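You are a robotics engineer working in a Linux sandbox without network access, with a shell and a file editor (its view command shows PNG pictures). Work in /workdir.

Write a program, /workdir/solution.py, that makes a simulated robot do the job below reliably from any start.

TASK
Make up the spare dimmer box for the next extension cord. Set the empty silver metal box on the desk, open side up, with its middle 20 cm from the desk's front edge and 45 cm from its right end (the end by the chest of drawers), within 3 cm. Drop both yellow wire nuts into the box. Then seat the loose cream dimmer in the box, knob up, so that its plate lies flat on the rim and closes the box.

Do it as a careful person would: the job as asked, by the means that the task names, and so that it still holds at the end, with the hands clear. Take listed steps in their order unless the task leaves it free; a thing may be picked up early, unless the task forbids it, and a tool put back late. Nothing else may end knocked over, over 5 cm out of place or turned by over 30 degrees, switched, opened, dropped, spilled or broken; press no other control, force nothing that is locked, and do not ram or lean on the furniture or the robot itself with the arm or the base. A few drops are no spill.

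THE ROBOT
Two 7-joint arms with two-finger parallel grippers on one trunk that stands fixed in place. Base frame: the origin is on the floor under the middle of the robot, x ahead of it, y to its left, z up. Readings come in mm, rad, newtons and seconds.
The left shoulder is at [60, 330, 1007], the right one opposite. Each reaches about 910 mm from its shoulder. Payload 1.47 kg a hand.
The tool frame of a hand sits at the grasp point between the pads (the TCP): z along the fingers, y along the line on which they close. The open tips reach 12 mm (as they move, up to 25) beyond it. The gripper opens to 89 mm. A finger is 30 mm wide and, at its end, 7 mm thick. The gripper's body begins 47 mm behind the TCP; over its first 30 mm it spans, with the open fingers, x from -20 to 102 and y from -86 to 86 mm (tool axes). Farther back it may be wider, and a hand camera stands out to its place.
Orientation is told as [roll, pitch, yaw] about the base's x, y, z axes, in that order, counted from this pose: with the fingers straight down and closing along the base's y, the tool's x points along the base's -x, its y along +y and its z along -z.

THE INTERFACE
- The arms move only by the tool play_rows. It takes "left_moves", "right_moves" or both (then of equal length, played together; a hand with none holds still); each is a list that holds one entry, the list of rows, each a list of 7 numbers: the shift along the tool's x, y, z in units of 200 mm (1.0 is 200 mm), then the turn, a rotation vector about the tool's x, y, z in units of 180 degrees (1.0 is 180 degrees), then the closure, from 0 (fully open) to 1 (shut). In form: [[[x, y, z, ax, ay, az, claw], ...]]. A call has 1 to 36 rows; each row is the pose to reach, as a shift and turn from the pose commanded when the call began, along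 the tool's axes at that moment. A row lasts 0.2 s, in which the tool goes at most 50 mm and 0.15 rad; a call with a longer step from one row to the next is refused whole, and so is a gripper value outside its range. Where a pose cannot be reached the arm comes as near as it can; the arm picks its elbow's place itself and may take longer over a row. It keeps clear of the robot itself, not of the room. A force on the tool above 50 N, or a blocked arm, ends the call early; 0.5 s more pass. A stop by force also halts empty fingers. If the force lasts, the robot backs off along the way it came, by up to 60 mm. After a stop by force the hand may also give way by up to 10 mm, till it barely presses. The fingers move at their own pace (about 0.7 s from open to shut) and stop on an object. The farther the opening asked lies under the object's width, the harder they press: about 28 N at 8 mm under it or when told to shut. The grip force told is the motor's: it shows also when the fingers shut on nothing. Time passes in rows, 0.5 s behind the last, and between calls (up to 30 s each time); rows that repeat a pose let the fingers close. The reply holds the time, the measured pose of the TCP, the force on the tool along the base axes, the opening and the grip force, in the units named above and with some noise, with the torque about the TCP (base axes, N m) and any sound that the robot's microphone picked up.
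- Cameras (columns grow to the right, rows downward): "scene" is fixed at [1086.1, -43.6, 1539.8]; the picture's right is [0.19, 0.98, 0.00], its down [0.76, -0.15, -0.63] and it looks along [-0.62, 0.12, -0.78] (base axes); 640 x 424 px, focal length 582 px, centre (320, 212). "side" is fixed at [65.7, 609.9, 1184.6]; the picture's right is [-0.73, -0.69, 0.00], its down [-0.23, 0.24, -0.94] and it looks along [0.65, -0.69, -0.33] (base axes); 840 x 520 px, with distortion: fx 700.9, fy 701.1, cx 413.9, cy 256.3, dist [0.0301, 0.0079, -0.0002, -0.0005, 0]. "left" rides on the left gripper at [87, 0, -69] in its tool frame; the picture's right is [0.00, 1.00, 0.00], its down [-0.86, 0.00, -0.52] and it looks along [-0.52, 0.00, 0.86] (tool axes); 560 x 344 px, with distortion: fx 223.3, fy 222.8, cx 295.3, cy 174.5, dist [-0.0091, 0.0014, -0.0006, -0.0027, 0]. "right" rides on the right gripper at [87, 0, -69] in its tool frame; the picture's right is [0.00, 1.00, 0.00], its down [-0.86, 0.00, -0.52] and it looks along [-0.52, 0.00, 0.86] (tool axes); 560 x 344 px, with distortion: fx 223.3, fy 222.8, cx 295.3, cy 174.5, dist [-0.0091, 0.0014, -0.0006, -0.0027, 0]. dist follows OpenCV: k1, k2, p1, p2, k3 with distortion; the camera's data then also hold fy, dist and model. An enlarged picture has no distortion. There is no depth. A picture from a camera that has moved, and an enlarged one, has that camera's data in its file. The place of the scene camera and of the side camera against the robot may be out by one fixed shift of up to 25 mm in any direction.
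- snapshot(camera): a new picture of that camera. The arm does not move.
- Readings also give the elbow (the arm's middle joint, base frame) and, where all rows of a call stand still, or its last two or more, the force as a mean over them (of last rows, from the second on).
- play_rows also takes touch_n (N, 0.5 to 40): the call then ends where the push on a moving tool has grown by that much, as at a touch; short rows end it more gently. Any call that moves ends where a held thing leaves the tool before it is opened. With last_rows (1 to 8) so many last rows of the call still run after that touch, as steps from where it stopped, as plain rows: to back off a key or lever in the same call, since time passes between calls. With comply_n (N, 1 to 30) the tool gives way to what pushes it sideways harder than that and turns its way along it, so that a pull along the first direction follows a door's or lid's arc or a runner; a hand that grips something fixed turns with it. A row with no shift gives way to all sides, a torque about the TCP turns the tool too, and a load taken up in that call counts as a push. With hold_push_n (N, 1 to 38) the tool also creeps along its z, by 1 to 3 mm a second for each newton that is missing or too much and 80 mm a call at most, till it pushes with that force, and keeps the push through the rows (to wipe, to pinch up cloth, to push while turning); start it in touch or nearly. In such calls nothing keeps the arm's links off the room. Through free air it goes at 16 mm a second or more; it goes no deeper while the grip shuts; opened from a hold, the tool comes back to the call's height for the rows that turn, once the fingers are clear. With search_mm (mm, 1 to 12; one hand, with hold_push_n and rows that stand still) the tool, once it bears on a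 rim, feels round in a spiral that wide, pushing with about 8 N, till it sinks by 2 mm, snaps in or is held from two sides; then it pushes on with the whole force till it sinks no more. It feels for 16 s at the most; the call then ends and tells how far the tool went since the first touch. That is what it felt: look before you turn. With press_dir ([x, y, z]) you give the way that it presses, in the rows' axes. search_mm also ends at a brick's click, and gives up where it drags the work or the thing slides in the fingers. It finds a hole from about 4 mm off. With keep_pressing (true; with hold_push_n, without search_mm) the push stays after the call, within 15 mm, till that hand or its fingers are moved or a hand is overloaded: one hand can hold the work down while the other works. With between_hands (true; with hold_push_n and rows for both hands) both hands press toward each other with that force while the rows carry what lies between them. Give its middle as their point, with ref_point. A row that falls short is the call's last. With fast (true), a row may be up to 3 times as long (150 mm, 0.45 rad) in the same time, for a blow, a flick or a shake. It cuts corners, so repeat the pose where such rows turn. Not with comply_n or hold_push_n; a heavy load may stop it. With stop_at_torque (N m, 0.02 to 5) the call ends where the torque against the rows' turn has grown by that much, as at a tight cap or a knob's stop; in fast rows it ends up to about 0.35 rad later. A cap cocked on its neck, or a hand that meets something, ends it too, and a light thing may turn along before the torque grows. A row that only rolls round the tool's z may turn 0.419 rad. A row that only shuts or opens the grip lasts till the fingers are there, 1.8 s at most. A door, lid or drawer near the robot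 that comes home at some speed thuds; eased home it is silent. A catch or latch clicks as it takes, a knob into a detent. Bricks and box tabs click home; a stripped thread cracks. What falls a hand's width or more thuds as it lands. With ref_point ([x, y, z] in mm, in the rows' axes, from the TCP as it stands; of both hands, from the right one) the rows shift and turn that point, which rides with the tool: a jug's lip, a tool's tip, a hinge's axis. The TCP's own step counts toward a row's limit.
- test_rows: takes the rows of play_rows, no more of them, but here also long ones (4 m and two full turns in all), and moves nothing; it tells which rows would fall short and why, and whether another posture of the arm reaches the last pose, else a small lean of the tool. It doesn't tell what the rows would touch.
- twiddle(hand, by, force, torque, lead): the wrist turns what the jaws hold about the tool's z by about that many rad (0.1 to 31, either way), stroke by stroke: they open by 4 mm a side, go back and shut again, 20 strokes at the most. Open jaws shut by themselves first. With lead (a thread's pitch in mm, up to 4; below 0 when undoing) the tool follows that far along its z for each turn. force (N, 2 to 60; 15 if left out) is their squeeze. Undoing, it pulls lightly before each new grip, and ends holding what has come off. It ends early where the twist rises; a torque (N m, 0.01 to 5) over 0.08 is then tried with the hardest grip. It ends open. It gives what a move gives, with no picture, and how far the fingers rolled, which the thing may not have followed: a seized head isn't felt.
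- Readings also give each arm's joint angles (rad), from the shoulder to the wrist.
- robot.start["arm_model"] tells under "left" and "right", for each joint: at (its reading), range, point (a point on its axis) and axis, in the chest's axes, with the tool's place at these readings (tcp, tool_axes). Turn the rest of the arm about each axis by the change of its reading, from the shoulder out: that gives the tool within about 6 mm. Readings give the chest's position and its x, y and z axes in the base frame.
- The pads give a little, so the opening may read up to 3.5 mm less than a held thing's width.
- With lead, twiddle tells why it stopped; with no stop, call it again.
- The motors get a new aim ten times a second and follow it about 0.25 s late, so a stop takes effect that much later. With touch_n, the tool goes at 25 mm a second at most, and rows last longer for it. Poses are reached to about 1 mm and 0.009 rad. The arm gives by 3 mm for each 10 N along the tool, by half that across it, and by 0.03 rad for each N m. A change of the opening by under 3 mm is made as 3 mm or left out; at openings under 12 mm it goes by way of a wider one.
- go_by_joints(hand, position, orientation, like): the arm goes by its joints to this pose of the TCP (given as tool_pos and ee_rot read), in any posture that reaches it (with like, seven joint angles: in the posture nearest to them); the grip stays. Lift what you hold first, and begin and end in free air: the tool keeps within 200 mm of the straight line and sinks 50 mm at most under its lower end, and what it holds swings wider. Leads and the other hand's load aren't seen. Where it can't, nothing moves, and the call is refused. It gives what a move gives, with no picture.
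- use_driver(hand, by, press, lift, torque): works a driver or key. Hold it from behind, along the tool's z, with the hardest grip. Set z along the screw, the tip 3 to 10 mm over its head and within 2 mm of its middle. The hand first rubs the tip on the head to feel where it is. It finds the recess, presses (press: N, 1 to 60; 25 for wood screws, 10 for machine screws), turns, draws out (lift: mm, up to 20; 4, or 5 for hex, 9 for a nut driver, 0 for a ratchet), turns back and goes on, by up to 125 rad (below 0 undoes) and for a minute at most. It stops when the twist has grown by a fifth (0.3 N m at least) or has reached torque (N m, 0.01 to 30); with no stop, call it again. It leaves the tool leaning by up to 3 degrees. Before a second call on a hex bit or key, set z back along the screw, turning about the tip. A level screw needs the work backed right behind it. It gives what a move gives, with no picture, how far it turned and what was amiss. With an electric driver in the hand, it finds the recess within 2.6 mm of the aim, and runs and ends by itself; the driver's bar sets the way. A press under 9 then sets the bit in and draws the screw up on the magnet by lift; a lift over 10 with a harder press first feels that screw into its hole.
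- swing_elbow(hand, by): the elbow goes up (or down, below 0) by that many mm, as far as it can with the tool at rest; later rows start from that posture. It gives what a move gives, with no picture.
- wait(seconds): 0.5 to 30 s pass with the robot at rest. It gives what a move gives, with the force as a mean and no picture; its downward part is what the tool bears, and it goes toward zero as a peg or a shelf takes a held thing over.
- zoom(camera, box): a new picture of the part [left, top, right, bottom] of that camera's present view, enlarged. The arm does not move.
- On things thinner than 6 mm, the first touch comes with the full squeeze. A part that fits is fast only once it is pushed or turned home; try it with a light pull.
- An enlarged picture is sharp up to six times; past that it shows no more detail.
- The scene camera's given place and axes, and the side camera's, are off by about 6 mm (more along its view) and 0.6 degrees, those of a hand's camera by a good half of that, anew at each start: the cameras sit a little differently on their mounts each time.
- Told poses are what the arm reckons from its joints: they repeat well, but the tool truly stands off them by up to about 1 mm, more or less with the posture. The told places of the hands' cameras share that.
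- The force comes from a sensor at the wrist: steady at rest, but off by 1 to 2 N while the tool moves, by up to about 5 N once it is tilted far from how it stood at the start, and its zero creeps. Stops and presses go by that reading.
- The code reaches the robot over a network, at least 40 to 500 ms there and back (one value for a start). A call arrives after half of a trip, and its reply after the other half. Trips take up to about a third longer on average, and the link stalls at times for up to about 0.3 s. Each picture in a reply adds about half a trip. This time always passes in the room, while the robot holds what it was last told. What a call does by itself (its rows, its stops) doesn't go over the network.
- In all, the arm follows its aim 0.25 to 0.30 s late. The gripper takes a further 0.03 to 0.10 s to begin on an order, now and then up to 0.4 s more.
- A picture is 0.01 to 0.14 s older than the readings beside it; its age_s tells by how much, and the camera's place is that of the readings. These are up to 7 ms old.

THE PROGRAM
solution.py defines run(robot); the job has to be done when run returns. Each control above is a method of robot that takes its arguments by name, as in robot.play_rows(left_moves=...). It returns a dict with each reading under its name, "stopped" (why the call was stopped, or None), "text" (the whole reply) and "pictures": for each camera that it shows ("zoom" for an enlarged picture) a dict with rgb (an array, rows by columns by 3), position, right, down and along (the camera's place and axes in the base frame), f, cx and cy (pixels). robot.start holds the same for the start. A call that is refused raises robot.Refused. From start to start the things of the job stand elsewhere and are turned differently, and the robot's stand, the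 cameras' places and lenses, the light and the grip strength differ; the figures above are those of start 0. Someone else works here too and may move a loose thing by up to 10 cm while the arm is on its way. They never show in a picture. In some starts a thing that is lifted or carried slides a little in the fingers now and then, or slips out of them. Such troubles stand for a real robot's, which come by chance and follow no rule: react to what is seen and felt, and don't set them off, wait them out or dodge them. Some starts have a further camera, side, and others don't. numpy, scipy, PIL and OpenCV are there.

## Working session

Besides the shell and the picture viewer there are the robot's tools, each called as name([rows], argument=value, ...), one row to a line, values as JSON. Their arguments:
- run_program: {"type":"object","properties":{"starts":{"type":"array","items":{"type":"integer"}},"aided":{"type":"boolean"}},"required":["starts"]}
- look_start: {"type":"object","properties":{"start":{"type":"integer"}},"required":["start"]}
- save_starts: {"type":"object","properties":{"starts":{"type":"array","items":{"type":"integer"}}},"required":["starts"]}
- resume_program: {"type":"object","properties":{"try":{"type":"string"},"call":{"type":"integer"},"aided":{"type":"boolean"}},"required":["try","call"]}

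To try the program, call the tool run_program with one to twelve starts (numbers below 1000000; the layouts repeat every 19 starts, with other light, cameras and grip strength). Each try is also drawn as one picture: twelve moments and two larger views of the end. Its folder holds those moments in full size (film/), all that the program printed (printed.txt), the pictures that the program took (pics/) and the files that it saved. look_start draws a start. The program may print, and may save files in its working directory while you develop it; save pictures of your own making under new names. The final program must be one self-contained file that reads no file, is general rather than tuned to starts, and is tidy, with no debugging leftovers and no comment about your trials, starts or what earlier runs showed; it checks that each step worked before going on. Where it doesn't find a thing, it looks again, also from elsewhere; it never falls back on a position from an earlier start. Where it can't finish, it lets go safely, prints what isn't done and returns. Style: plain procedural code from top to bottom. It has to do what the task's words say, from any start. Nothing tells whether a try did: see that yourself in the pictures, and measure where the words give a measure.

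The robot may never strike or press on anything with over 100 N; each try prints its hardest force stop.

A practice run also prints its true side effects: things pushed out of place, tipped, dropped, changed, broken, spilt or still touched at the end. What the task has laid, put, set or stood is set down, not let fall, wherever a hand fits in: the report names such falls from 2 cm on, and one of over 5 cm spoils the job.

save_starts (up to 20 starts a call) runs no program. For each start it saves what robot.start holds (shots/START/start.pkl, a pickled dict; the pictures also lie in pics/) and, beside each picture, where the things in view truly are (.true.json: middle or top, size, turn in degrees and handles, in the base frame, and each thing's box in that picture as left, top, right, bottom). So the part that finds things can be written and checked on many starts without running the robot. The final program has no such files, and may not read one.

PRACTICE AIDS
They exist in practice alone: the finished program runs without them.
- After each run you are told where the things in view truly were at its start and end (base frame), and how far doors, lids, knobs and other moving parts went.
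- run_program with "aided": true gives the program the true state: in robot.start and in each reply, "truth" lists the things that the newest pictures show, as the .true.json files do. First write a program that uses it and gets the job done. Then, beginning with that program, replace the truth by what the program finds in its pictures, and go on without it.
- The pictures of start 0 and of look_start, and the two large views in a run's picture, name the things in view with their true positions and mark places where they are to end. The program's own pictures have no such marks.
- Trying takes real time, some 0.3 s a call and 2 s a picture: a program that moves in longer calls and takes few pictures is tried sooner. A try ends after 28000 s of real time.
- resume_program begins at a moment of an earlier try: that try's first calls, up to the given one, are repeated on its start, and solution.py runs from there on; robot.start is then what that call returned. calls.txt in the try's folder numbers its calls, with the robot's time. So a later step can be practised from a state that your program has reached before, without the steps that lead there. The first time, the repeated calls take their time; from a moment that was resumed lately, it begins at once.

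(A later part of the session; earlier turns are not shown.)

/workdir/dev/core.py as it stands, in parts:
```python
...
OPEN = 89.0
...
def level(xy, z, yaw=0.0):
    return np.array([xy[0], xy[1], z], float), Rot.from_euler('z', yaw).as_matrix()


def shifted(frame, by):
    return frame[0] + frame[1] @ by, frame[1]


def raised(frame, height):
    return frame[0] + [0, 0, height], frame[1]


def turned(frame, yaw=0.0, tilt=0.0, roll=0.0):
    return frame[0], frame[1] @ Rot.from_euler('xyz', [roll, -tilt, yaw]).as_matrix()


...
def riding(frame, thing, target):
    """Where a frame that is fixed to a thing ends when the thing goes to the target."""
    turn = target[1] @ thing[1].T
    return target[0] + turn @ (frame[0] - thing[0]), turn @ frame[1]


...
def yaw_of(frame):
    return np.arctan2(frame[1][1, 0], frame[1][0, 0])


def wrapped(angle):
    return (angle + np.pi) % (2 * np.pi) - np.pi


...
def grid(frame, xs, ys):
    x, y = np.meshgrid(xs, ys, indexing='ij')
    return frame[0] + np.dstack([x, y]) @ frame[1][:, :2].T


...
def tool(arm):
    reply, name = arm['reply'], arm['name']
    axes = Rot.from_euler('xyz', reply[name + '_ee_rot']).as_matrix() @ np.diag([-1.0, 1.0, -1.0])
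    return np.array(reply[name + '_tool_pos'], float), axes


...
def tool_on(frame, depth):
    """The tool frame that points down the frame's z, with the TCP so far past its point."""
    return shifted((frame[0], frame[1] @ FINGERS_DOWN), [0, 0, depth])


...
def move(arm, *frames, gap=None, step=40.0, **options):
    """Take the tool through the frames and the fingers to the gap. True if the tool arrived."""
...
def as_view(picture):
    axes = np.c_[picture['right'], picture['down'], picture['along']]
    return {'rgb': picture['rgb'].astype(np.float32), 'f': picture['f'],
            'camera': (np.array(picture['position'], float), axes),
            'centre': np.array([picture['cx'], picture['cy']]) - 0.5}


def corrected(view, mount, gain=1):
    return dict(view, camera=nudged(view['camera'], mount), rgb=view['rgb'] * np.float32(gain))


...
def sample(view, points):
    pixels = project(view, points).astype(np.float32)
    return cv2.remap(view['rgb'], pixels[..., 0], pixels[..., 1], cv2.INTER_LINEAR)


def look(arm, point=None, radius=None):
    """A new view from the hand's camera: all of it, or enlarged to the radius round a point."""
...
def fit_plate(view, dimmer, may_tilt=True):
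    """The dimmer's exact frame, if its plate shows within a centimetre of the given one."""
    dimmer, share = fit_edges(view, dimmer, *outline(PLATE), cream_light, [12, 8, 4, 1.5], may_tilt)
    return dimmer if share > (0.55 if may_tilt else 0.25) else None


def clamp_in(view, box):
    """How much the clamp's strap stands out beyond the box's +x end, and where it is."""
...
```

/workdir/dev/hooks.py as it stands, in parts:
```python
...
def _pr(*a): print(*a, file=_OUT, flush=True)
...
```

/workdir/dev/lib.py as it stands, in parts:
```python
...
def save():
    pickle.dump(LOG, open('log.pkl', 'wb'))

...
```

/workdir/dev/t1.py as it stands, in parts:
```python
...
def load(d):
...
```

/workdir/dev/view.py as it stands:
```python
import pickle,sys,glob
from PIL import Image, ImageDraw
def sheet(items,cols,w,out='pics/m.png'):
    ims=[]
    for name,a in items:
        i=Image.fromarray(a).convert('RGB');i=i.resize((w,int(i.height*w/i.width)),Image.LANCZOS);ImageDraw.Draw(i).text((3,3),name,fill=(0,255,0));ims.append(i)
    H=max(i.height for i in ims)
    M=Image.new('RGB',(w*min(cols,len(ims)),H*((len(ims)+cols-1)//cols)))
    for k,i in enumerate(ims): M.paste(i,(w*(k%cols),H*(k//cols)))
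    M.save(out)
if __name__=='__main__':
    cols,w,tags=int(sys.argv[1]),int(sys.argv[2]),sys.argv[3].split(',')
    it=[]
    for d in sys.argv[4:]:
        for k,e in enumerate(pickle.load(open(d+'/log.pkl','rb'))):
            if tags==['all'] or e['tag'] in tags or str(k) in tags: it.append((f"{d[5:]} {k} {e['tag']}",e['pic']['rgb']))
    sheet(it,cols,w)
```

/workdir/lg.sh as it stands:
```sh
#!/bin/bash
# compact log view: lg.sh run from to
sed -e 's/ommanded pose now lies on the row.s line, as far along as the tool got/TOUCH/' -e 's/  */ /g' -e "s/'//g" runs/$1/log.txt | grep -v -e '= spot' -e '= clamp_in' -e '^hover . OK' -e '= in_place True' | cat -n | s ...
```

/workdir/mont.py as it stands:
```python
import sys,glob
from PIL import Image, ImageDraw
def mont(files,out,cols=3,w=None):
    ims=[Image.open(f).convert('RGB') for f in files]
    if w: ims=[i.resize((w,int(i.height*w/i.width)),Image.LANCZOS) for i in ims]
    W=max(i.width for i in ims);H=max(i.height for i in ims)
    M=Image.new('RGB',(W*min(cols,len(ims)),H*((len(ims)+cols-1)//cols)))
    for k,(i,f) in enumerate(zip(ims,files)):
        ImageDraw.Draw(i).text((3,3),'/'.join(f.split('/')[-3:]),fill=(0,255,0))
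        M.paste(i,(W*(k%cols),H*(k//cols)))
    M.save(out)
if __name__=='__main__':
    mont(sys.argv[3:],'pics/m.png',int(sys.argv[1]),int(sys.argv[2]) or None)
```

```bash
cd /workdir && for r in 003 004 005 006 007 011; do echo "== $r"; ls runs/${r}_start0 runs/${r}_start0/pics | tr '\n' ' ' | cut -c1-400; echo; tail -n 6 runs/${r}_start0/printed.txt | cut -c1-260; done; ls dev pics | tr '\n' ' '
```

```text
== 003
runs/003_start0: calls.txt film film.png log.pkl pics printed.txt solution.py  runs/003_start0/pics: 000_left.json 000_left.png 000_right.json 000_right.png 000_scene.json 000_scene.png 000_side.json 000_side.png 041_right.json 041_right.png 043_right.json 043_right.png 046_right.json 046_right.png 048_right.json 048_right.png 049_zoom.json 049_zoom.png 052_right.json 052_right.png 053_zoom.json 0

     {'name': 'spare dimmer lead', 'centre': [587.0, -204.0, 861.0], 'corners': [[631.0, -195.0, 838.0], [631.0, -195.0, 838.0], [544.0, -213.0, 885.0], [544.0, -213.0, 885.0]], 'top_z': 885.0}
 t 77.5 [532.1, -223.6, 919.8] [-0.002, -0.602, -2.983] F [0.4, -0.4, -0.6] T [0.07, -0.01, -0.01] open 68.7 27.7 None [0.794, 0.833, -0.948, 1.285, 0.492, 1.923, -0.302]
     {'name': 'galvanized metal box', 'centre': [682.0, 225.0, 780.0], 'size': [128.0, 68.0, 41.0], 'yaw': -90.0, 'tilt': 0, 'foot_top_z': [760.0, 801.0]}
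     {'name': 'cream dimmer', 'centre': [519.0, -226.0, 901.0], 'size': [114.0, 69.0, 26.0], 'yaw': -171.0, 'tilt': 35, 'foot_top_z': [858.0, 944.0]}
     {'name': 'spare dimmer lead', 'centre': [571.0, -228.0, 847.0], 'corners': [[607.0, -225.0, 813.0], [607.0, -225.0, 813.0], [535.0, -231.0, 883.0], [535.0, -231.0, 883.0]], 'top_z': 883.0}
     {'name': 'spare dimmer lead', 'centre': [567.0, -208.0, 847.0], 'corners': [[603.0, -200.0, 812.0], [603.0, -200.0, 812.0], [533.0, -215.0, 883.0], [533.0, -215.0, 883.0]], 'top_z': 883.0}
== 004
runs/004_start0: calls.txt film film.png log.pkl pics printed.txt solution.py  runs/004_start0/pics: 000_left.json 000_left.png 000_right.json 000_right.png 000_scene.json 000_scene.png 000_side.json 000_side.png 008_left.json 008_left.png 016_left.json 016_left.png 020_left.json 020_left.png 026_right.json 026_right.png 032_left.json 032_left.png 034_left.json 034_left.png 036_left.json 036_left.

 t 56.6 [657.7, 30.5, 819.6] [0.005, 0.201, -3.135] F [-0.2, 0.1, 0.2] o 88.7  []
 t 58.7 [656.6, 28.9, 887.0] [-0.003, 0.203, 3.138] F [-0.2, 0.1, 0.1] o 88.7  []
     galvanized m [669.0, 30.0, 780.0] 0.0 0 [760.0, 801.0]
     cream dimmer [660.0, 30.0, 795.0] -180.0 1 [781.0, 809.0]
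     lead [730.0, 21.0, 804.0] [[778.0, 21.0, 819.0], [778.0, 21.0, 819.0], [684.0, 22.0, 790.0], [684.0, 22.0, 790.0]] 819.0
     lead [730.0, 42.0, 804.0] [[777.0, 46.0, 819.0], [777.0, 46.0, 819.0], [684.0, 38.0, 790.0], [684.0, 38.0, 790.0]] 819.0
== 005
runs/005_start0: calls.txt film film.png log.pkl pics printed.txt solution.py  runs/005_start0/pics: 021_left.json 021_left.png 030_right.json 030_right.png 035_left.json 035_left.png 036_right.json 036_right.png 037_side.json 037_side.png 

above t 55.9 [640.4, -100.2, 900.4] [0.004, 0.204, 3.138] F [-0.1, 0.2, -0.8] o 68.7  []
above t 58.6 [689.5, 30.9, 939.5] [-0.007, 1.157, 3.14] F [-1.3, 0.8, -0.4] o 68.7  []
     galvanized m [669.0, 30.0, 780.0] 0.0 0 [760.0, 801.0]
     cream dimmer [711.0, 31.0, 928.0] 0.0 55 [874.0, 982.0]
     lead [680.0, 20.0, 861.0] [[703.0, 23.0, 906.0], [703.0, 23.0, 906.0], [656.0, 18.0, 817.0], [656.0, 18.0, 817.0]] 906.0
     lead [680.0, 41.0, 861.0] [[702.0, 39.0, 906.0], [656.0, 43.0, 817.0], [656.0, 43.0, 817.0], [702.0, 39.0, 906.0]] 906.0
== 006
runs/006_start0: calls.txt film film.png log.pkl pics printed.txt solution.py  runs/006_start0/pics: 039_side.json 039_side.png 042_zoom.json 042_zoom.png 044_zoom.json 044_zoom.png 046_zoom.json 046_zoom.png 049_zoom.json 049_zoom.png 051_zoom.json 051_zoom.png 053_zoom.json 053_zoom.png 056_zoom.json 056_zoom.png 058_zoom.json 058_zoom.png 060_zoom.json 060_zoom.png 063_zoom.json 063_zoom.png 06

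     lead [603.0, 59.0, 799.0] [[638.0, 37.0, 789.0], [576.0, 99.0, 800.0], [576.0, 99.0, 800.0], [616.0, 36.0, 798.0]] 802.0
     lead [603.0, -1.0, 799.0] [[637.0, 21.0, 789.0], [616.0, 22.0, 798.0], [577.0, -41.0, 800.0], [577.0, -41.0, 800.0]] 802.0
     galvanized m [670.0, 30.0, 780.0] 0.0 0 [760.0, 801.0]
     cream dimmer [661.0, 29.0, 795.0] 0.0 0 [781.0, 809.0]
     lead [603.0, 59.0, 799.0] [[638.0, 37.0, 789.0], [576.0, 99.0, 800.0], [576.0, 99.0, 800.0], [616.0, 36.0, 798.0]] 802.0
     lead [603.0, -1.0, 799.0] [[637.0, 21.0, 789.0], [616.0, 22.0, 798.0], [577.0, -41.0, 800.0], [577.0, -41.0, 800.0]] 802.0
== 007
runs/007_start0: calls.txt film film.png pics printed.txt solution.py  runs/007_start0/pics: 040_side.json 040_side.png 042_zoom.json 042_zoom.png 045_zoom.json 045_zoom.png 047_zoom.json 047_zoom.png 049_zoom.json 049_zoom.png 052_zoom.json 052_zoom.png 054_zoom.json 054_zoom.png 056_zoom.json 056_zoom.png 059_zoom.json 059_zoom.png 061_zoom.json 061_zoom.png 063_zoom.json 063_zoom.png 067_zoom.j

 t 84.2 [657.6, 29.6, 889.6] [0.007, 0.196, -3.14] F [0.0, 0.2, 0.3] o 88.7  []
     galvanized m [670.0, 30.0, 780.0] 0.0 0 [760.0, 801.0]
     cream dimmer [660.0, 30.0, 795.0] 0.0 0 [782.0, 808.0]
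     lead [635.0, 11.0, 772.0] [[672.0, 0.0, 764.0], [614.0, 20.0, 781.0], [612.0, 16.0, 773.0], [672.0, 0.0, 764.0]] 789.0
     lead [634.0, 48.0, 772.0] [[672.0, 58.0, 764.0], [672.0, 58.0, 764.0], [611.0, 44.0, 773.0], [614.0, 40.0, 781.0]] 789.0
xxxxxxxxxxxxxxxxxxxxxxxxxxxxxxxxxxxxxxxxxxxxxxxxxxxxxxxxxxxxxxxxxxxxxxxxxxxxxxxxxxxxxxxxxxxxxxxxxxxxxxxxxxxxxxxxxxxxxxxxxxxxxxxxxxxxxxxxxxxxxxxxxxxxxxxxxxxxxxxxxxxxxxxxxxxxxxxxxxxxxxxxxxxxxxxxxxxxxxxxxxxxxxxxxxxxxxxxxxxxxxxxxxxxxxxxxxxxxxxxxxxxxxxxxxxxxxxxxxxx
== 011
runs/011_start0: calls.txt film film.png pics printed.txt solution.py  runs/011_start0/pics: 040_side.json 040_side.png 043_left.json 043_left.png 044_zoom.json 044_zoom.png 048_scene.json 048_scene.png 049_zoom.json 049_zoom.png 065_left.json 065_left.png 066_zoom.json 066_zoom.png 072_zoom.json 072_zoom.png 078_zoom.json 078_zoom.png 084_zoom.json 084_zoom.png 090_zoom.json 090_zoom.png 096_zoom

 t 125.8 [658.3, 30.1, 819.6] [-0.002, 0.199, -3.14] F [-0.3, 0.1, 0.6] o 68.7  []
 t 127.0 [658.2, 30.3, 820.2] [-0.002, 0.199, -3.14] F [-0.3, 0.2, -0.5] o 68.7  []
ds -0.5 t 128.9 [658.1, 30.1, 819.6] [-0.002, 0.199, -3.14] F [-0.3, 0.1, 0.7] o 68.7 stopped in row 6 (right hand): the force on the tool changed []
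 t 130.4 [658.1, 30.2, 819.6] [-0.002, 0.199, -3.14] F [-0.1, 0.2, 0.4] o 80.2  []
    [('galvanized ', [665.0, 30.0, 780.0], 0, [760.0, 801.0]), ('cream dimme', [664.0, 30.0, 794.0], 1, [780.0, 808.0]), ('second plat', [622.0, 30.0, 806.0], None, None), ('first plate', [705.0, 30.0, 807.0], None, None), ('clamp strap', [724.0, 30.0, 785.0],
 t 132.2 [658.1, 30.1, 819.8] [-0.002, 0.199, 3.135] F [-0.3, 0.2, 0.6] o 69.4  []
dev: aided.py cal1.py cal2.py cal3.py cams.py col.py core.py hist.py hooks.py kin.py lib.py mk.sh mounts.pkl t1.py t10.py t11.py t2.py t3.py t4.py t5.py t6.py t7.py t8.py t9.py view.py vis.py  pics: m.png m0.png m1.png 
```

```bash
cd /workdir && cat > dev/fin.py <<'E'
import pickle,sys
for d in sys.argv[1:]:
    L=pickle.load(open(d+'/log.pkl','rb'))
    print(d[5:],[(t['name'][:3],[int(c) for c in t['centre']],int(t['yaw']),t['tilt'],[int(c) for c in t['foot_top_z']]) for t in L[-1]['truth'] if t['name'] in ('galvanized metal box','cream dimmer','yellow wire nut')],[int(t['pivot'][2]) for t in L[-1]['truth'] if 'plate screw' in t['name']][:2])
E
python dev/fin.py runs/013* runs/014* | sed -e "s/'//g" -e 's/, /,/g'; python mont.py 3 520 runs/007_start0/pics/042_zoom.png runs/007_start0/pics/056_zoom.png runs/007_start0/pics/063_zoom.png runs/011_start0/pics/044_zoom.png runs/011_start0/pics/066_zoom.png runs/011_start0/pics/072_zoom.png
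```

```text
013_start0 [(gal,[667,29,780],0,0,[760,801]),(yel,[681,29,772],-141,0,[763,781]),(yel,[659,30,772],-1,0,[763,781]),(cre,[660,29,794],0,1,[780,808])] [809,810]
014_start1 [(gal,[614,-17,780],0,0,[760,801]),(yel,[606,-17,772],112,0,[763,781]),(yel,[635,-18,772],-26,0,[763,781]),(cre,[607,-17,794],0,0,[780,807])] [809,809]
014_start2 [(gal,[665,-69,780],-1,0,[760,801]),(yel,[683,-69,768],86,96,[759,776]),(yel,[675,-44,767],-68,96,[760,775]),(cre,[657,-69,793],-1,0,[780,806])] [808,808]
014_start3 [(gal,[614,32,780],0,0,[760,801]),(yel,[635,31,772],-80,0,[763,781]),(yel,[606,32,772],73,0,[763,781]),(cre,[607,32,794],0,0,[780,807])] [810,809]
014_start4 [(gal,[661,-64,780],0,0,[760,801]),(yel,[653,-63,772],109,0,[763,781]),(yel,[676,-64,772],-54,0,[763,781]),(cre,[653,-64,794],0,1,[780,808])] [809,810]
014_start5 [(gal,[721,34,780],2,0,[760,801]),(yel,[735,35,772],-43,0,[763,781]),(yel,[712,32,772],95,0,[763,781]),(cre,[714,33,794],2,0,[780,807])] [809,810]
014_start6 [(gal,[663,-67,780],0,0,[760,801]),(yel,[677,-67,772],17,0,[763,781]),(yel,[655,-67,772],45,0,[763,781]),(cre,[656,-67,794],0,1,[780,808])] [809,810]
014_start7 [(gal,[664,-15,780],0,0,[760,801]),(yel,[678,-15,772],-165,0,[763,781]),(yel,[656,-15,772],-105,0,[763,781]),(cre,[656,-15,795],0,0,[782,808])] [810,810]
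014_start8 [(gal,[659,-66,780],-2,0,[760,801]),(yel,[661,-49,768],106,96,[760,775]),(yel,[674,-69,772],13,0,[763,781]),(cre,[653,-146,783],-169,54,[747,819])] []
014_start9 [(gal,[663,-15,780],-1,0,[760,801]),(yel,[678,-15,772],19,0,[763,781]),(yel,[655,-15,772],-12,0,[763,781]),(cre,[656,-16,794],-1,1,[780,808])] [809,810]
```

View /workdir/pics/m.png

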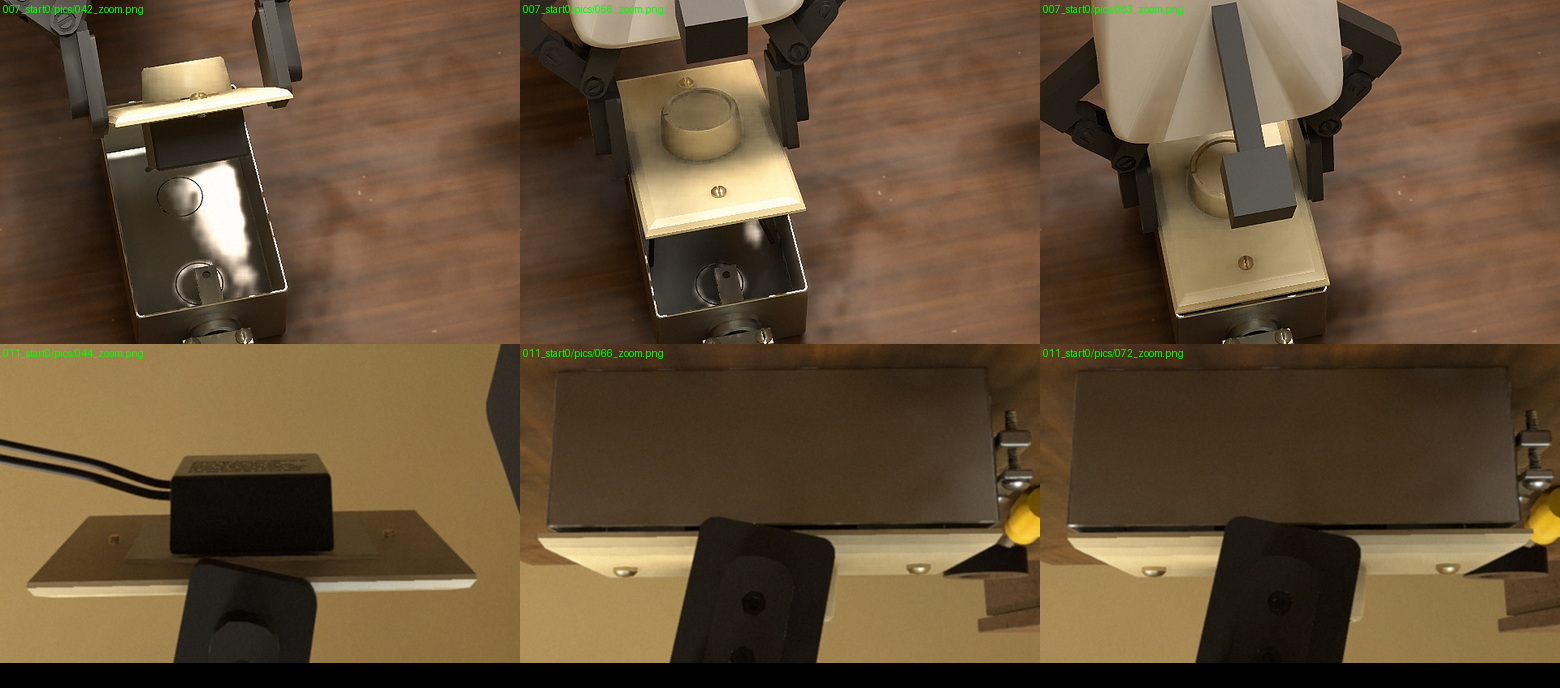

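```bash
cd /workdir && ls runs/014_start2/film; grep -n "def run" -A60 runs/011_start0/solution.py | cut -c1-170; grep -e '^ds' runs/011_start0/printed.txt | cut -c1-110;  ./lg.sh 014_start2 96 116 | sed -e 's/(yel[^)]*), //g'; python - <<'E'
from PIL import Image
a=Image.open('runs/014_start2/film.png').crop((200,680,640,960)).resize((1100,700),Image.LANCZOS); a.save('pics/m.png')
E
```

```text
00_0s.png
01_11s.png
02_24s.png
03_41s.png
04_55s.png
05_66s.png
06_79s.png
07_92s.png
08_103s.png
09_124s.png
10_142s.png
11_158s.png
92:def run(robot):
93-    init(robot)
94-    h = 'right'
95-    S['claw'][h] = 0.35
96-    move(robot, h, [640, 30, 935], ori(np.pi, 0.2))
97-    move(robot, 'left', [640, 150, 870], ori(-np.pi / 2, -0.75))
98-    pic = snap(robot, 'left')
99-    zoom_at(robot, 'left', pic, [643, 30, 915], 50)
100-    move(robot, 'left', [660, 160, 845], ori(-np.pi / 2, -0.75))
101-    for w in [(-20, 140, 55), (-15, 105, 55), (45, 105, 55), (60, 100, 55), (50, 80, 55), (40, 64, 50), (32, 55, 35), (26, 46, 20), (23, 38, 8), (23, 31, 0)]:
102-        move(robot, h, *root_pose(*w), step=10, tag=str(w))
103-        if w[1] == 140:
104-            zoom_at(robot, 'scene', robot.snapshot(camera='scene')['pictures']['scene'], [689, 30, 922], 60)
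105-    for ds in (0, -1, -2, -3, -8, -1.5, -1, -0.5):
106-        move(robot, h, *root_pose(23 + ds, 31, 0), hold=1)
107-        move(robot, h, *root_pose(23 + ds, 22, 0), step=1, touch_n=4, tag='ds %s' % ds)
108-        move(robot, h, claw=0.1, hold=2)
109-        pic = snap(robot, 'left') if ds == 0 else pic
110-        zoom_at(robot, 'left', pic, [661, 60, 801], 40)
111-        brief(LOG[-1][3])
112-        move(robot, h, claw=0.35, hold=2)
ds 0 t 83.0 [658.3, 30.0, 819.0] [0.002, 0.204, 3.141] F [0.4, 0.5, 0.5] o 68.7 stopped in row 7 (right hand):
ds -1 t 89.8 [659.5, 30.6, 818.8] [0.0, 0.204, 3.142] F [-0.6, 0.1, 0.7] o 68.7 stopped in row 7 (right hand):
ds -2 t 96.2 [659.3, 30.0, 819.2] [-0.002, 0.199, 3.141] F [0.1, 0.1, 0.8] o 68.7 stopped in row 6 (right hand
ds -3 t 102.7 [660.7, 29.8, 819.4] [0.0, 0.203, -3.142] F [-0.1, 0.2, 0.8] o 68.7 stopped in row 6 (right hand
ds -8 t 109.5 [666.0, 29.9, 819.4] [-0.003, 0.202, 3.14] F [-0.3, 0.3, 0.6] o 68.7 stopped in row 6 (right han
ds -1.5 t 115.8 [659.6, 30.5, 819.3] [0.002, 0.197, -3.14] F [0.1, 0.0, 0.9] o 68.7 stopped in row 6 (right ha
ds -1 t 122.3 [658.3, 30.0, 819.5] [-0.002, 0.199, -3.14] F [0.2, 0.0, 0.5] o 68.7 stopped in row 6 (right han
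ds -0.5 t 128.9 [658.1, 30.1, 819.6] [-0.002, 0.199, -3.14] F [-0.3, 0.1, 0.7] o 68.7 stopped in row 6 (right 
96  = close_on True
97 put_dimmer_in r OK t 135.4 [ 641. -178.1 831.6 -0. -0.22 -0.02] e [-0.7 0.2 -0.4] F [0.1, 0.2, -1.3] o 68.8 
98  LOOK 31 held_plate [(gal, [665, -69, 780], -1, 0), (cre, [643, -177, 814], -1, 0)]
99  = fit_edges (<[ 642.3 -176.8 823.7] [ 0.2 0.9 -1.5]>, 0.88)
100 put_dimmer_in r OK t 137.9 [621.6 -68.7 845.5 -0.01 -0.23 -0.04] e [1.1 0.4 0.6] F [0.3, 0.3, -1.0] o 68.8 
101  LOOK 32 put_dimmer_in [(gal, [665, -69, 780], -1, 0), (cre, [623, -68, 827], -2, 0)]
102  = fit_edges (<[656.6 -68.7 801.2] [-0. -0. -1.8]>, 0.96)
103 put_dimmer_in r OK t 146.2 [655.2 -69.2 829.6 -0.01 -0.24 -0.03] e [-0. 0.7 0.6] F [0.4, 0.4, -1.2] o 68.8 
104  LOOK 33 held_plate [(gal, [665, -69, 780], -1, 0), (cre, [657, -69, 812], -1, 1)]
105  = fit_edges (<[656.5 -68.5 821.1] [-0.1 -0.6 -1.7]>, 0.92)
106 lower_onto_rim r OK t 147.6 [655.4 -69.4 829.9 0. -0.23 -0.03] e [-0. -0. 0.2] F [0.3, 0.3, -1.0] o 68.8 
107 lower_onto_rim r NOT t 151.2 [655.4 -69.3 810.7 -0.01 -0.23 -0.03] e [-0. 0.1 1. ] F [0.6, 0.3, 0.1] [-0.04, 0.08, -0.02] o 68.8 TOUCH 
108  LOOK 34 held_plate [(gal, [665, -69, 780], -1, 0), (cre, [658, -69, 793], -1, 0)]
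109  = fit_edges (<[656.9 -68.4 802.7] [-0.2 0.2 -1.8]>, 0.84)
110 let_go r OK t 152.6 [655.4 -69.3 810.8 -0.01 -0.23 -0.03] e F [0.1, 0.4, -0.1] o 88.8 
111 let_go r OK t 154.0 [655. -69.8 865.8 -0.01 -0.23 -0.03] e [-0.4 -0.5 0. ] F [0.0, 0.3, -0.2] o 88.8 
112  LOOK 35 settle_dimmer [(gal, [665, -69, 780], -1, 0), (cre, [657, -69, 793], -1, 0)]
113  = fit_edges (<[656.3 -69.2 803.2] [-0. -0.8 -1.7]>, 1.00)
114  = leads_stick_out False
115  = settle_dimmer True
116 MOUNT [(right, array([ 2.23, 1.7 , -1.24, 0.08, -0.27, 0.14])), (left, array([-0.05, -0.65, 7.45, 0.48, 0.08, 0.15]))] cpu 5.274299285
```

View /workdir/pics/m.png

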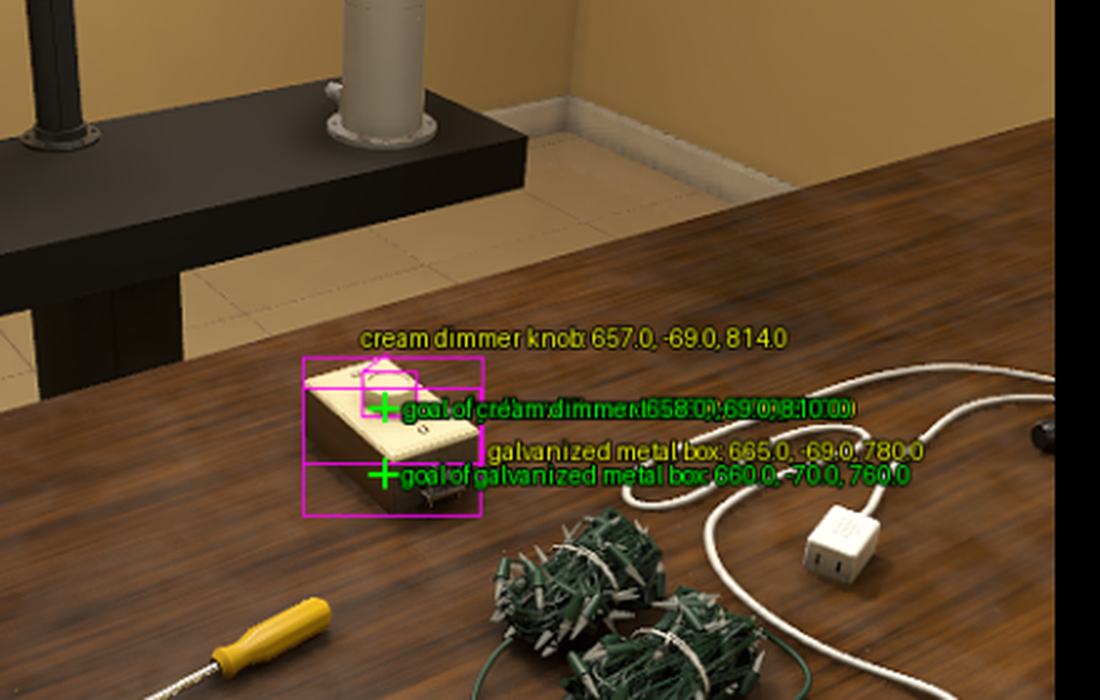

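```bash
cd /workdir && tail -n 9 runs/014_start2/calls.txt; cat > dev/res.py <<'E'

def mkarms(robot, mounts, gains, gaps):
    arms = []
    for (name, side), m, g, gap in zip((('left', 1), ('right', -1)), mounts, gains, gaps):
        arm = {'robot': robot, 'name': name, 'side': side, 'reply': robot.wait(seconds=0.5), 'gap': gap,
               'mount': np.array(m), 'gain': np.array(g), 'lens': as_view(robot.snapshot(camera=name)['pictures'][name])}
        arm['lens tool'] = tool(arm)
        arms.append(arm)
    return arms
E
cat > dev/cal.py <<'E'
import pickle,sys,numpy as np
L=pickle.load(open('runs/'+sys.argv[1]+'/log.pkl','rb'))
d={e['hand']:(np.round(e['mount'],3).tolist(),np.round(e['gain'],3).tolist()) for e in L}
print('MOUNTS =',[d['left'][0],d['right'][0]]);print('GAINS =',[d['left'][1],d['right'][1]])
E
cat > dev/x1.py <<'E'
def _run(robot):
    left, right = mkarms(robot, MOUNTS, GAINS, (OPEN, 55))
    home = tool(right)
    dim = level([656.9, -68.4], 802.7, np.radians(-1.8))
    side = tool_on(turned(level([657, 62], 845), -np.pi / 2, 0.75), 0)
    move(left, raised(side, 100), side)
    def see(tag):
        look(left, np.array([657, -35, 801.]), 42); look(right, np.array([715, -69, 801.]), 30)
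        _pr('RES', tag, (tool(right)[0] - home[0]).round(2), np.degrees(wrapped(yaw_of(tool(right)) - yaw_of(home))).round(2), right['reply']['right_force'])
    see('home')
    for dx, dyaw in [(0.7, 0), (-0.7, 0), (1.5, 0), (-1.5, 0), (2.5, 0), (-2.5, 0), (0, 0), (0, 0.6), (0, -0.6), (0, 1.2), (0, -1.2), (0, 0)]:
        t = riding(home, dim, turned(shifted(dim, [dx, 0, 0]), np.radians(dyaw)))
        move(right, raised(tool(right), 4), raised(t, 4), step=3)
        move(right, raised(t, -3), step=1, touch_n=4)
        see((dx, dyaw))
E
(cat dev/core.py dev/hooks.py dev/res.py; python dev/cal.py 014_start2; cat dev/x1.py) > solution.py
```

```text
94 146.4 s zoom
95 147.6 s play_rows
96 151.2 s play_rows
97 151.4 s zoom
98 152.6 s play_rows
99 154.0 s play_rows
100 155.2 s play_rows
101 155.4 s zoom
102 158.4 s play_rows
```

resume_program(try="014_start2", call=96, aided=true)

```text
start 2: the program ran to its end; ended at 207 s after 55 calls; force stops 0; side effects: spare box is still touched; spare dimmer is still touched; picture: runs/015_start2/film.png
truly, at the start (base frame, mm): galvanized metal box middle [700.0, 213.0, 780.0], turned -90.0 degrees; desk front strip top [600.0, 350.0, 760.0], turned -90.0 degrees; yellow wire nut middle [525.0, -26.0, 769.0], turned 124.0 degrees; yellow wire nut middle [479.0, -7.0, 769.0], turned -81.0 degrees; cream dimmer middle [620.0, -431.0, 773.0], turned 41.0 degrees; cream dimmer knob middle [620.0, -431.0, 794.0], turned to 0.0 degrees (shut 0.0, open 300.0); spare dimmer lead middle [558.0, -471.0, 762.0]
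truly, at the end (base frame, mm): galvanized metal box middle [665.0, -69.0, 780.0], turned -1.0 degrees; desk front strip top [600.0, 350.0, 760.0], turned -90.0 degrees; yellow wire nut middle [683.0, -69.0, 768.0], turned 86.0 degrees; yellow wire nut middle [676.0, -44.0, 768.0], turned -59.0 degrees; cream dimmer middle [657.0, -69.0, 793.0], turned -1.0 degrees; cream dimmer knob middle [657.0, -69.0, 814.0], turned to 0.0 degrees (shut 0.0, open 300.0); second plate screw middle [616.0, -68.0, 806.0], turned to 0.0 degrees (shut 1080.0, open 0.0); first plate screw middle [699.0, -70.0, 806.0], turned to -0.0 degrees (shut 1080.0, open 0.0); spare dimmer lead middle [629.0, -51.0, 772.0]; clamp strap middle [725.0, -71.0, 785.0], slid to 0.1 (shut 2.0, open 0.0); far clamp screw middle [725.0, -59.0, 787.0], turned to 0.0 degrees (shut 720.0, open 0.0); near clamp screw middle [724.0, -82.0, 787.0], turned to 0.0 degrees (shut 720.0, open 0.0); string light bundle middle [846.0, -62.0, 782.0], turned -78.0 degrees; short screwdriver middle [790.0, -268.0, 769.0], turned -82.0 degrees; extension cord middle [820.0, 197.0, 764.0]; extension cord socket middle [892.0, 106.0, 772.0], turned 20.0 degrees
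truly, parts that move: cream dimmer knob turns from 0 (shut) to 300 (open) degrees: 0 at the start, 0 to 0 on the way, 0 at the end; clamp strap slides from 2 (shut) to 0 (open) mm: 0.1 at the start, 0.1 to 0.1 on the way, 0.1 at the end; wire stripper handle turns from 0 (shut) to 18 (open) degrees: 0 at the start, 0 to 0 on the way, 0 at the end; spinner wheel turns from 0 (shut) to 360 (open) degrees: -0 at the start, -0 to -0 on the way, -0 at the end; second plate screw turns from 1080 (shut) to 0 (open) degrees: -0 at the start, -0 to -0 on the way, 0 at the end; first plate screw turns from 1080 (shut) to 0 (open) degrees: -0 at the start, -0 to -0 on the way, -0 at the end; far clamp screw turns from 720 (shut) to 0 (open) degrees: 0 at the start, 0 to 0 on the way, 0 at the end; near clamp screw turns from 720 (shut) to 0 (open) degrees: 0 at the start, 0 to 0 on the way, 0 at the end
```

```bash
cd /workdir && grep -B1 RES runs/015_start2/log.txt | grep -v '^--' | sed -e "s/'//g" -e 's/(yel[^)]*), //g' | paste - - | cut -c1-200; python dev/view.py 3 520 0,2,4,6,8,10,12,20,22 runs/015_start2
```

```text
 LOOK 1 see [(gal, [665, -69, 780], -1, 0), (cre, [657, -69, 793], -1, 0)]	RES home [0. 0. 0.] 0.0 [0.4, 0.2, 0.0]
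 LOOK 3 see [(gal, [666, -69, 780], -1, 0), (cre, [659, -68, 793], -1, 0)]	RES (0.7, 0) [1.1 0.2 0.1] 0.0 [0.1, 0.2, 0.4]
 LOOK 5 see [(gal, [665, -69, 780], -1, 0), (cre, [657, -69, 795], -1, 0)]	RES (-0.7, 0) [-0.5  0.2  1.9] 0.11 [0.5, 0.2, 0.2]
 LOOK 7 see [(gal, [666, -70, 780], -1, 0), (cre, [659, -69, 795], -1, 0)]	RES (1.5, 0) [ 1.7 -0.6  1.5] 0.06 [0.2, 0.0, 0.1]
 LOOK 9 see [(gal, [665, -69, 780], -1, 0), (cre, [656, -69, 795], -1, 0)]	RES (-1.5, 0) [-1.5  0.1  1.7] 0.11 [0.7, 0.0, 0.4]
 LOOK 11 see [(gal, [665, -69, 780], -1, 0), (cre, [660, -69, 795], -1, 0)]	RES (2.5, 0) [ 2.4 -0.2  1.7] 0.11 [0.4, 0.1, 0.4]
 LOOK 13 see [(gal, [665, -68, 780], -1, 0), (cre, [655, -68, 795], -1, 1)]	RES (-2.5, 0) [-2.2  0.5  1.7] 0.11 [0.7, 0.4, 0.4]
 LOOK 15 see [(gal, [665, -69, 780], -1, 0), (cre, [658, -69, 793], -1, 0)]	RES (0, 0) [ 0.1 -0.7 -0.2] 0.11 [0.6, 0.6, 0.6]
 LOOK 17 see [(gal, [665, -69, 780], -1, 0), (cre, [657, -69, 793], 0, 0)]	RES (0, 0.6) [ 0.2  0.1 -0.3] 0.63 [0.3, 0.7, 0.5]
 LOOK 19 see [(gal, [665, -69, 780], -2, 0), (cre, [658, -69, 793], -2, 0)]	RES (0, -0.6) [ 0.2 -0.4  0.2] -0.69 [0.5, 0.5, 0.5]
 LOOK 21 see [(gal, [665, -69, 780], 0, 0), (cre, [658, -68, 793], 0, 0)]	RES (0, 1.2) [ 0.7  0.3 -0.1] 1.15 [0.5, 0.3, 0.6]
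 LOOK 23 see [(gal, [665, -69, 780], -2, 0), (cre, [658, -69, 793], -2, 0)]	RES (0, -1.2) [ 0.2 -0.1 -0.1] -1.09 [0.3, 0.3, 0.5]
 LOOK 25 see [(gal, [665, -69, 780], -2, 0), (cre, [657, -69, 793], -1, 0)]	RES (0, 0) [ 0.   0.  -0.3] -0.17 [0.5, 0.5, 0.1]
```

View /workdir/pics/m.png

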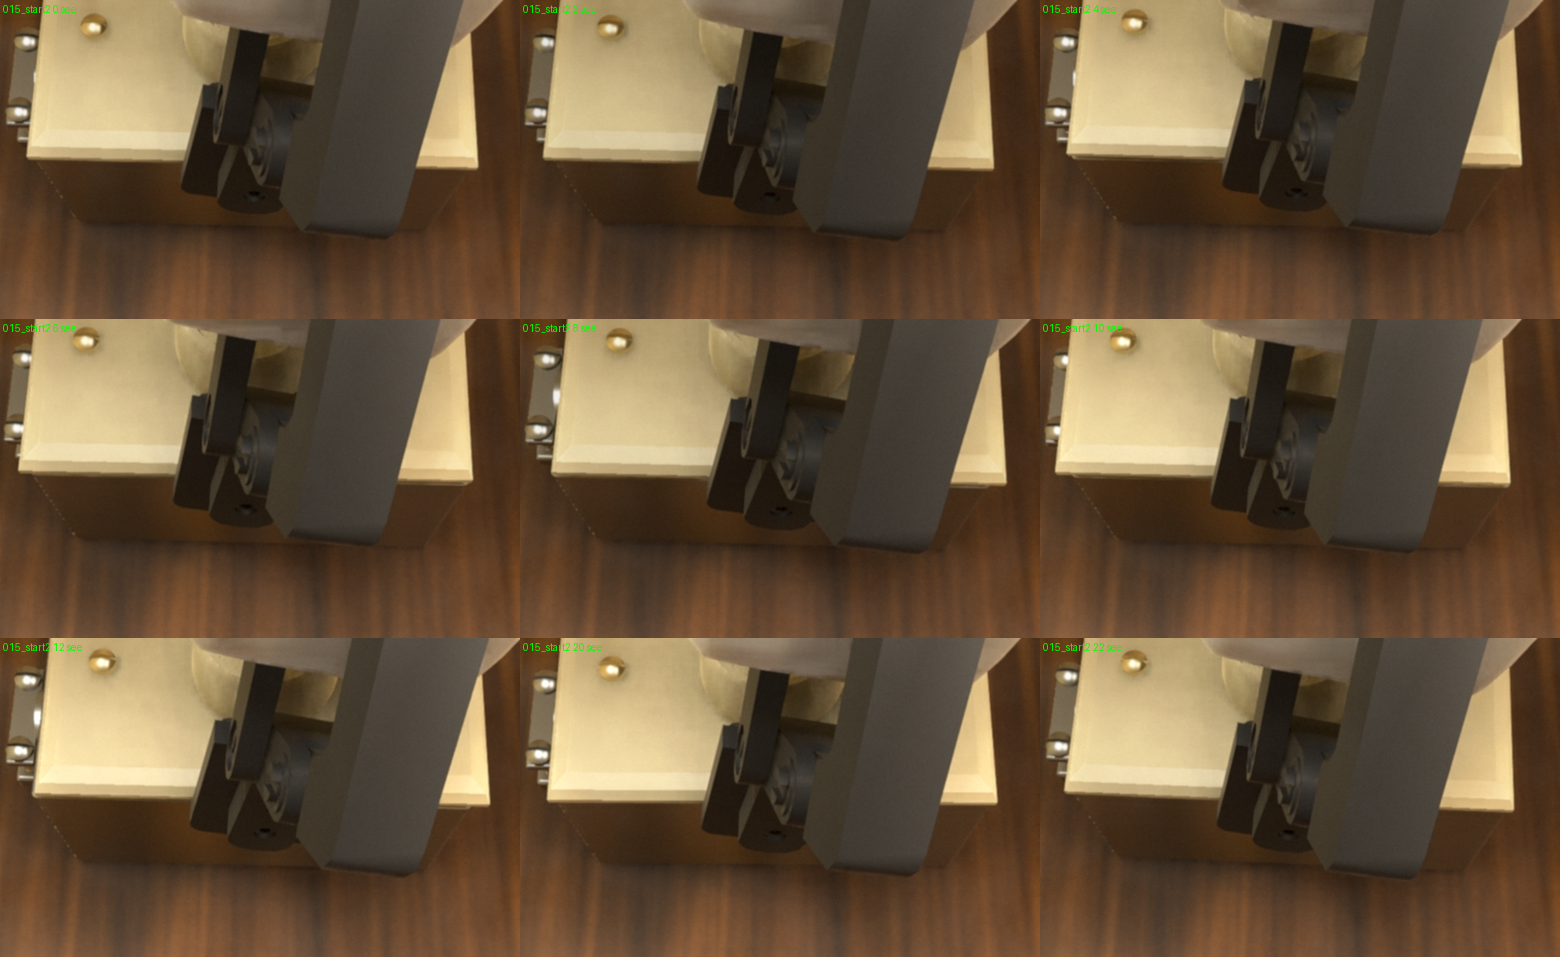

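```bash
cd /workdir && cat > dev/t12.py <<'E'
import sys,pickle; sys.path.insert(0,'dev')
from core import *
from view import sheet
L=pickle.load(open('runs/013_start0/log.pkl','rb'))
it=[]
for k,z in ((22,0),(22,-38),(21,0),(21,-38)):
    e=L[k]; v=corrected(as_view(e['pic']),e['mount'],e['gain'])
    box=level([659,29.3],800.6,np.radians(-0.3))
    a=sample(v,grid(raised(box,z),np.arange(-60,75,1/6),np.arange(-36,36,1/6))).clip(0,255).astype(np.uint8).transpose(1,0,2).copy()
    for x in range(-60,75,10): a[:12 if x else 30,(x+60)*6]=(255,0,0)
    for y in range(-30,31,10): a[(y+36)*6,:12]=(255,0,0)
    it.append((f'{k} {z}',a))
sheet(it,2,810)
E
python dev/t12.py
```

```text
(no output)
```

View /workdir/pics/m.png

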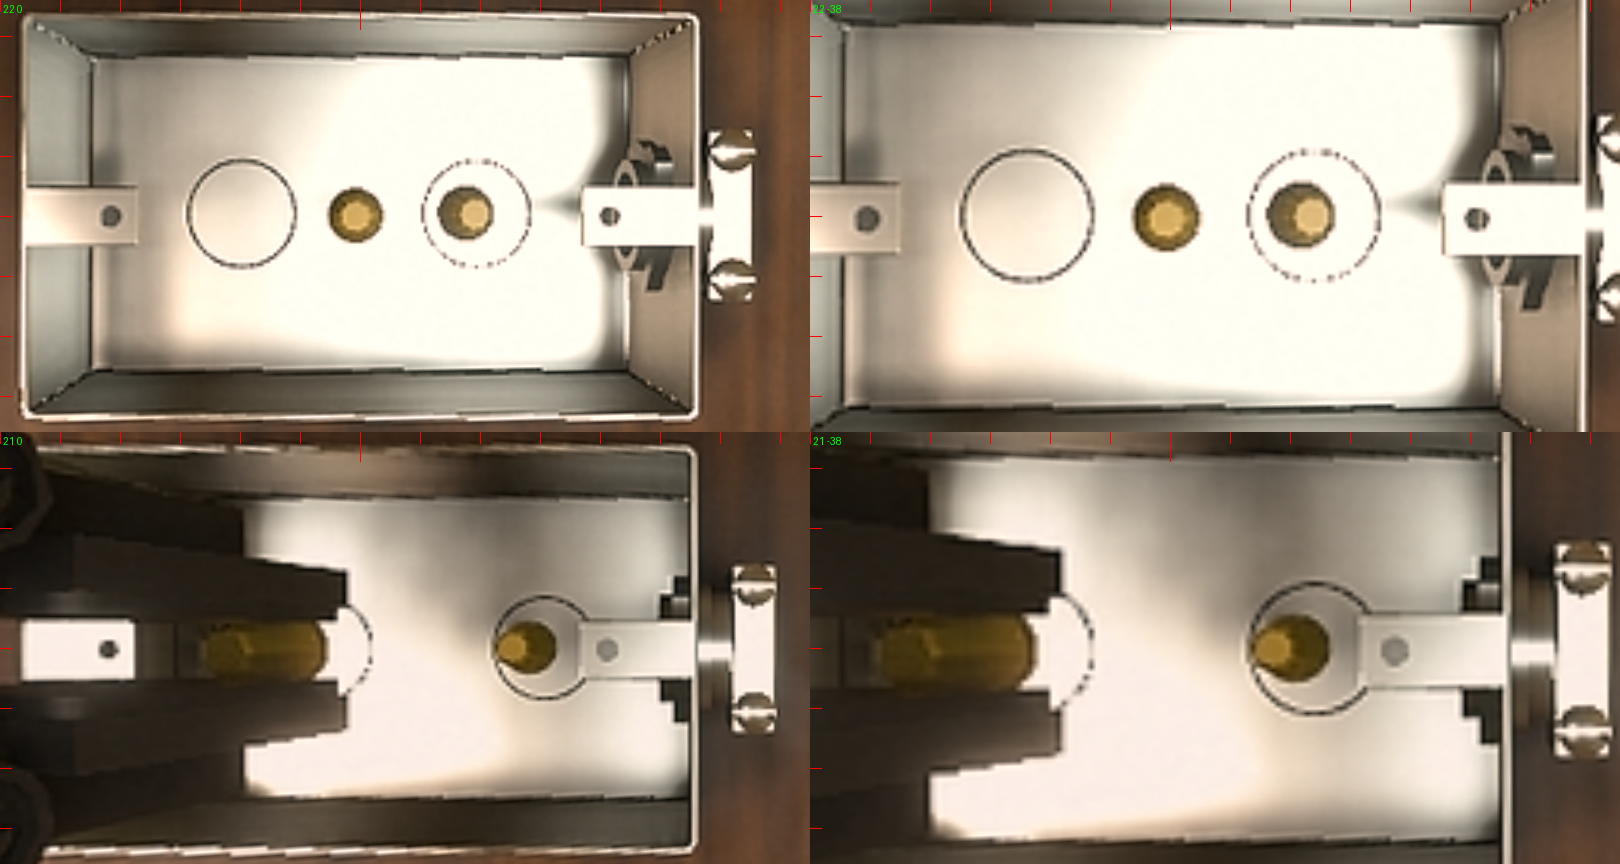

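```bash
cd /workdir && cat > dev/x1.py <<'E'
def _run(robot):
    left, right = mkarms(robot, MOUNTS, GAINS, (OPEN, 55))
    home = tool(right)
    dim = level([656.9, -68.4], 802.7, np.radians(-1.8))
    box = level([656.6, -68.7], 801.2, np.radians(-1.8))
    c0 = clamp_in(look(right), box)[1]
    def see(tag):
        v = look(right); c = clamp_in(v, box)[1] - c0
        p = fit_plate(v, riding(dim, home, tool(right)))
        _pr('RES', tag, (tool(right)[0] - home[0]).round(2), 'plate', (p[0] - dim[0]).round(2), 'box', c[:2], right['reply']['right_force'])
        return c
    c = see('home')
    for way, push, n in [(1, 3, 10), (-1, 3, 10), (1, 6, 10), (-1, 6, 10), (1, 1.5, 10), (-1, 1.5, 10), (1, 0, 10), (-1, 0, 10), (1, 0, 5), (-1, 0, 5)]:
        d = (dim[0] + c, dim[1])
        a, b = [riding(home, dim, shifted(d, [0.5 + s * way * 2.2, 0, 0])) for s in (-1, 1)]
        move(right, raised(tool(right), 4), raised(a, 4), step=3)
        move(right, raised(a, -3), step=1, touch_n=4)
        see(('touch', way, push))
        b = raised(b, tool(right)[0][2] - b[0][2])
        if push:
            move(right, b, step=4.4 / n, hold_push_n=push)
        else:
            move(right, raised(tool(right), -1.5), raised(b, -2.5), step=4.4 / n)
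        c = see(('slid', way, push))
E
(cat dev/core.py dev/hooks.py dev/res.py; python dev/cal.py 014_start2; cat dev/x1.py) > solution.py
```

```text
(no output)
```

resume_program(try="014_start2", call=96, aided=true)

```text
start 2: the program ran to its end; ended at 225 s after 56 calls; force stops 0; side effects: spare dimmer is still touched; spare box does not stay where it was left; picture: runs/016_start2/film.png
truly, at the start (base frame, mm): galvanized metal box middle [700.0, 213.0, 780.0], turned -90.0 degrees; desk front strip top [600.0, 350.0, 760.0], turned -90.0 degrees; yellow wire nut middle [525.0, -26.0, 769.0], turned 124.0 degrees; yellow wire nut middle [479.0, -7.0, 769.0], turned -81.0 degrees; cream dimmer middle [620.0, -431.0, 773.0], turned 41.0 degrees; cream dimmer knob middle [620.0, -431.0, 794.0], turned to 0.0 degrees (shut 0.0, open 300.0); spare dimmer lead middle [558.0, -471.0, 762.0]
truly, at the end (base frame, mm): galvanized metal box middle [672.0, -72.0, 780.0], turned -1.0 degrees; desk front strip top [600.0, 350.0, 760.0], turned -90.0 degrees; cream dimmer middle [664.0, -71.0, 793.0], turned -1.0 degrees; cream dimmer knob middle [664.0, -71.0, 814.0], turned to 0.0 degrees (shut 0.0, open 300.0); second plate screw middle [623.0, -70.0, 806.0], turned to -0.0 degrees (shut 1080.0, open 0.0); first plate screw middle [706.0, -72.0, 806.0], turned to 0.0 degrees (shut 1080.0, open 0.0); spare dimmer lead middle [635.0, -53.0, 772.0]; clamp strap middle [731.0, -73.0, 785.0], slid to 0.1 (shut 2.0, open 0.0); far clamp screw middle [732.0, -62.0, 787.0], turned to 0.0 degrees (shut 720.0, open 0.0); near clamp screw middle [731.0, -84.0, 787.0], turned to 0.0 degrees (shut 720.0, open 0.0); string light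 bundle middle [846.0, -62.0, 782.0], turned -78.0 degrees; short screwdriver middle [790.0, -268.0, 769.0], turned -82.0 degrees; string light wire middle [898.0, -155.0, 766.0]; string light bundle middle [926.0, -72.0, 782.0], turned -84.0 degrees; extension cord socket middle [892.0, 106.0, 772.0], turned 20.0 degrees; extension cord middle [820.0, 197.0, 764.0]
truly, parts that move: cream dimmer knob turns from 0 (shut) to 300 (open) degrees: 0 at the start, 0 to 0 on the way, 0 at the end; second plate screw turns from 1080 (shut) to 0 (open) degrees: 0 at the start, 0 to 0 on the way, -0 at the end; first plate screw turns from 1080 (shut) to 0 (open) degrees: 0 at the start, 0 to 0 on the way, 0 at the end; clamp strap slides from 2 (shut) to 0 (open) mm: 0.1 at the start, 0.1 to 0.2 on the way, 0.1 at the end; far clamp screw turns from 720 (shut) to 0 (open) degrees: 0 at the start, 0 to 0 on the way, 0 at the end; near clamp screw turns from 720 (shut) to 0 (open) degrees: 0 at the start, 0 to 0 on the way, 0 at the end
```

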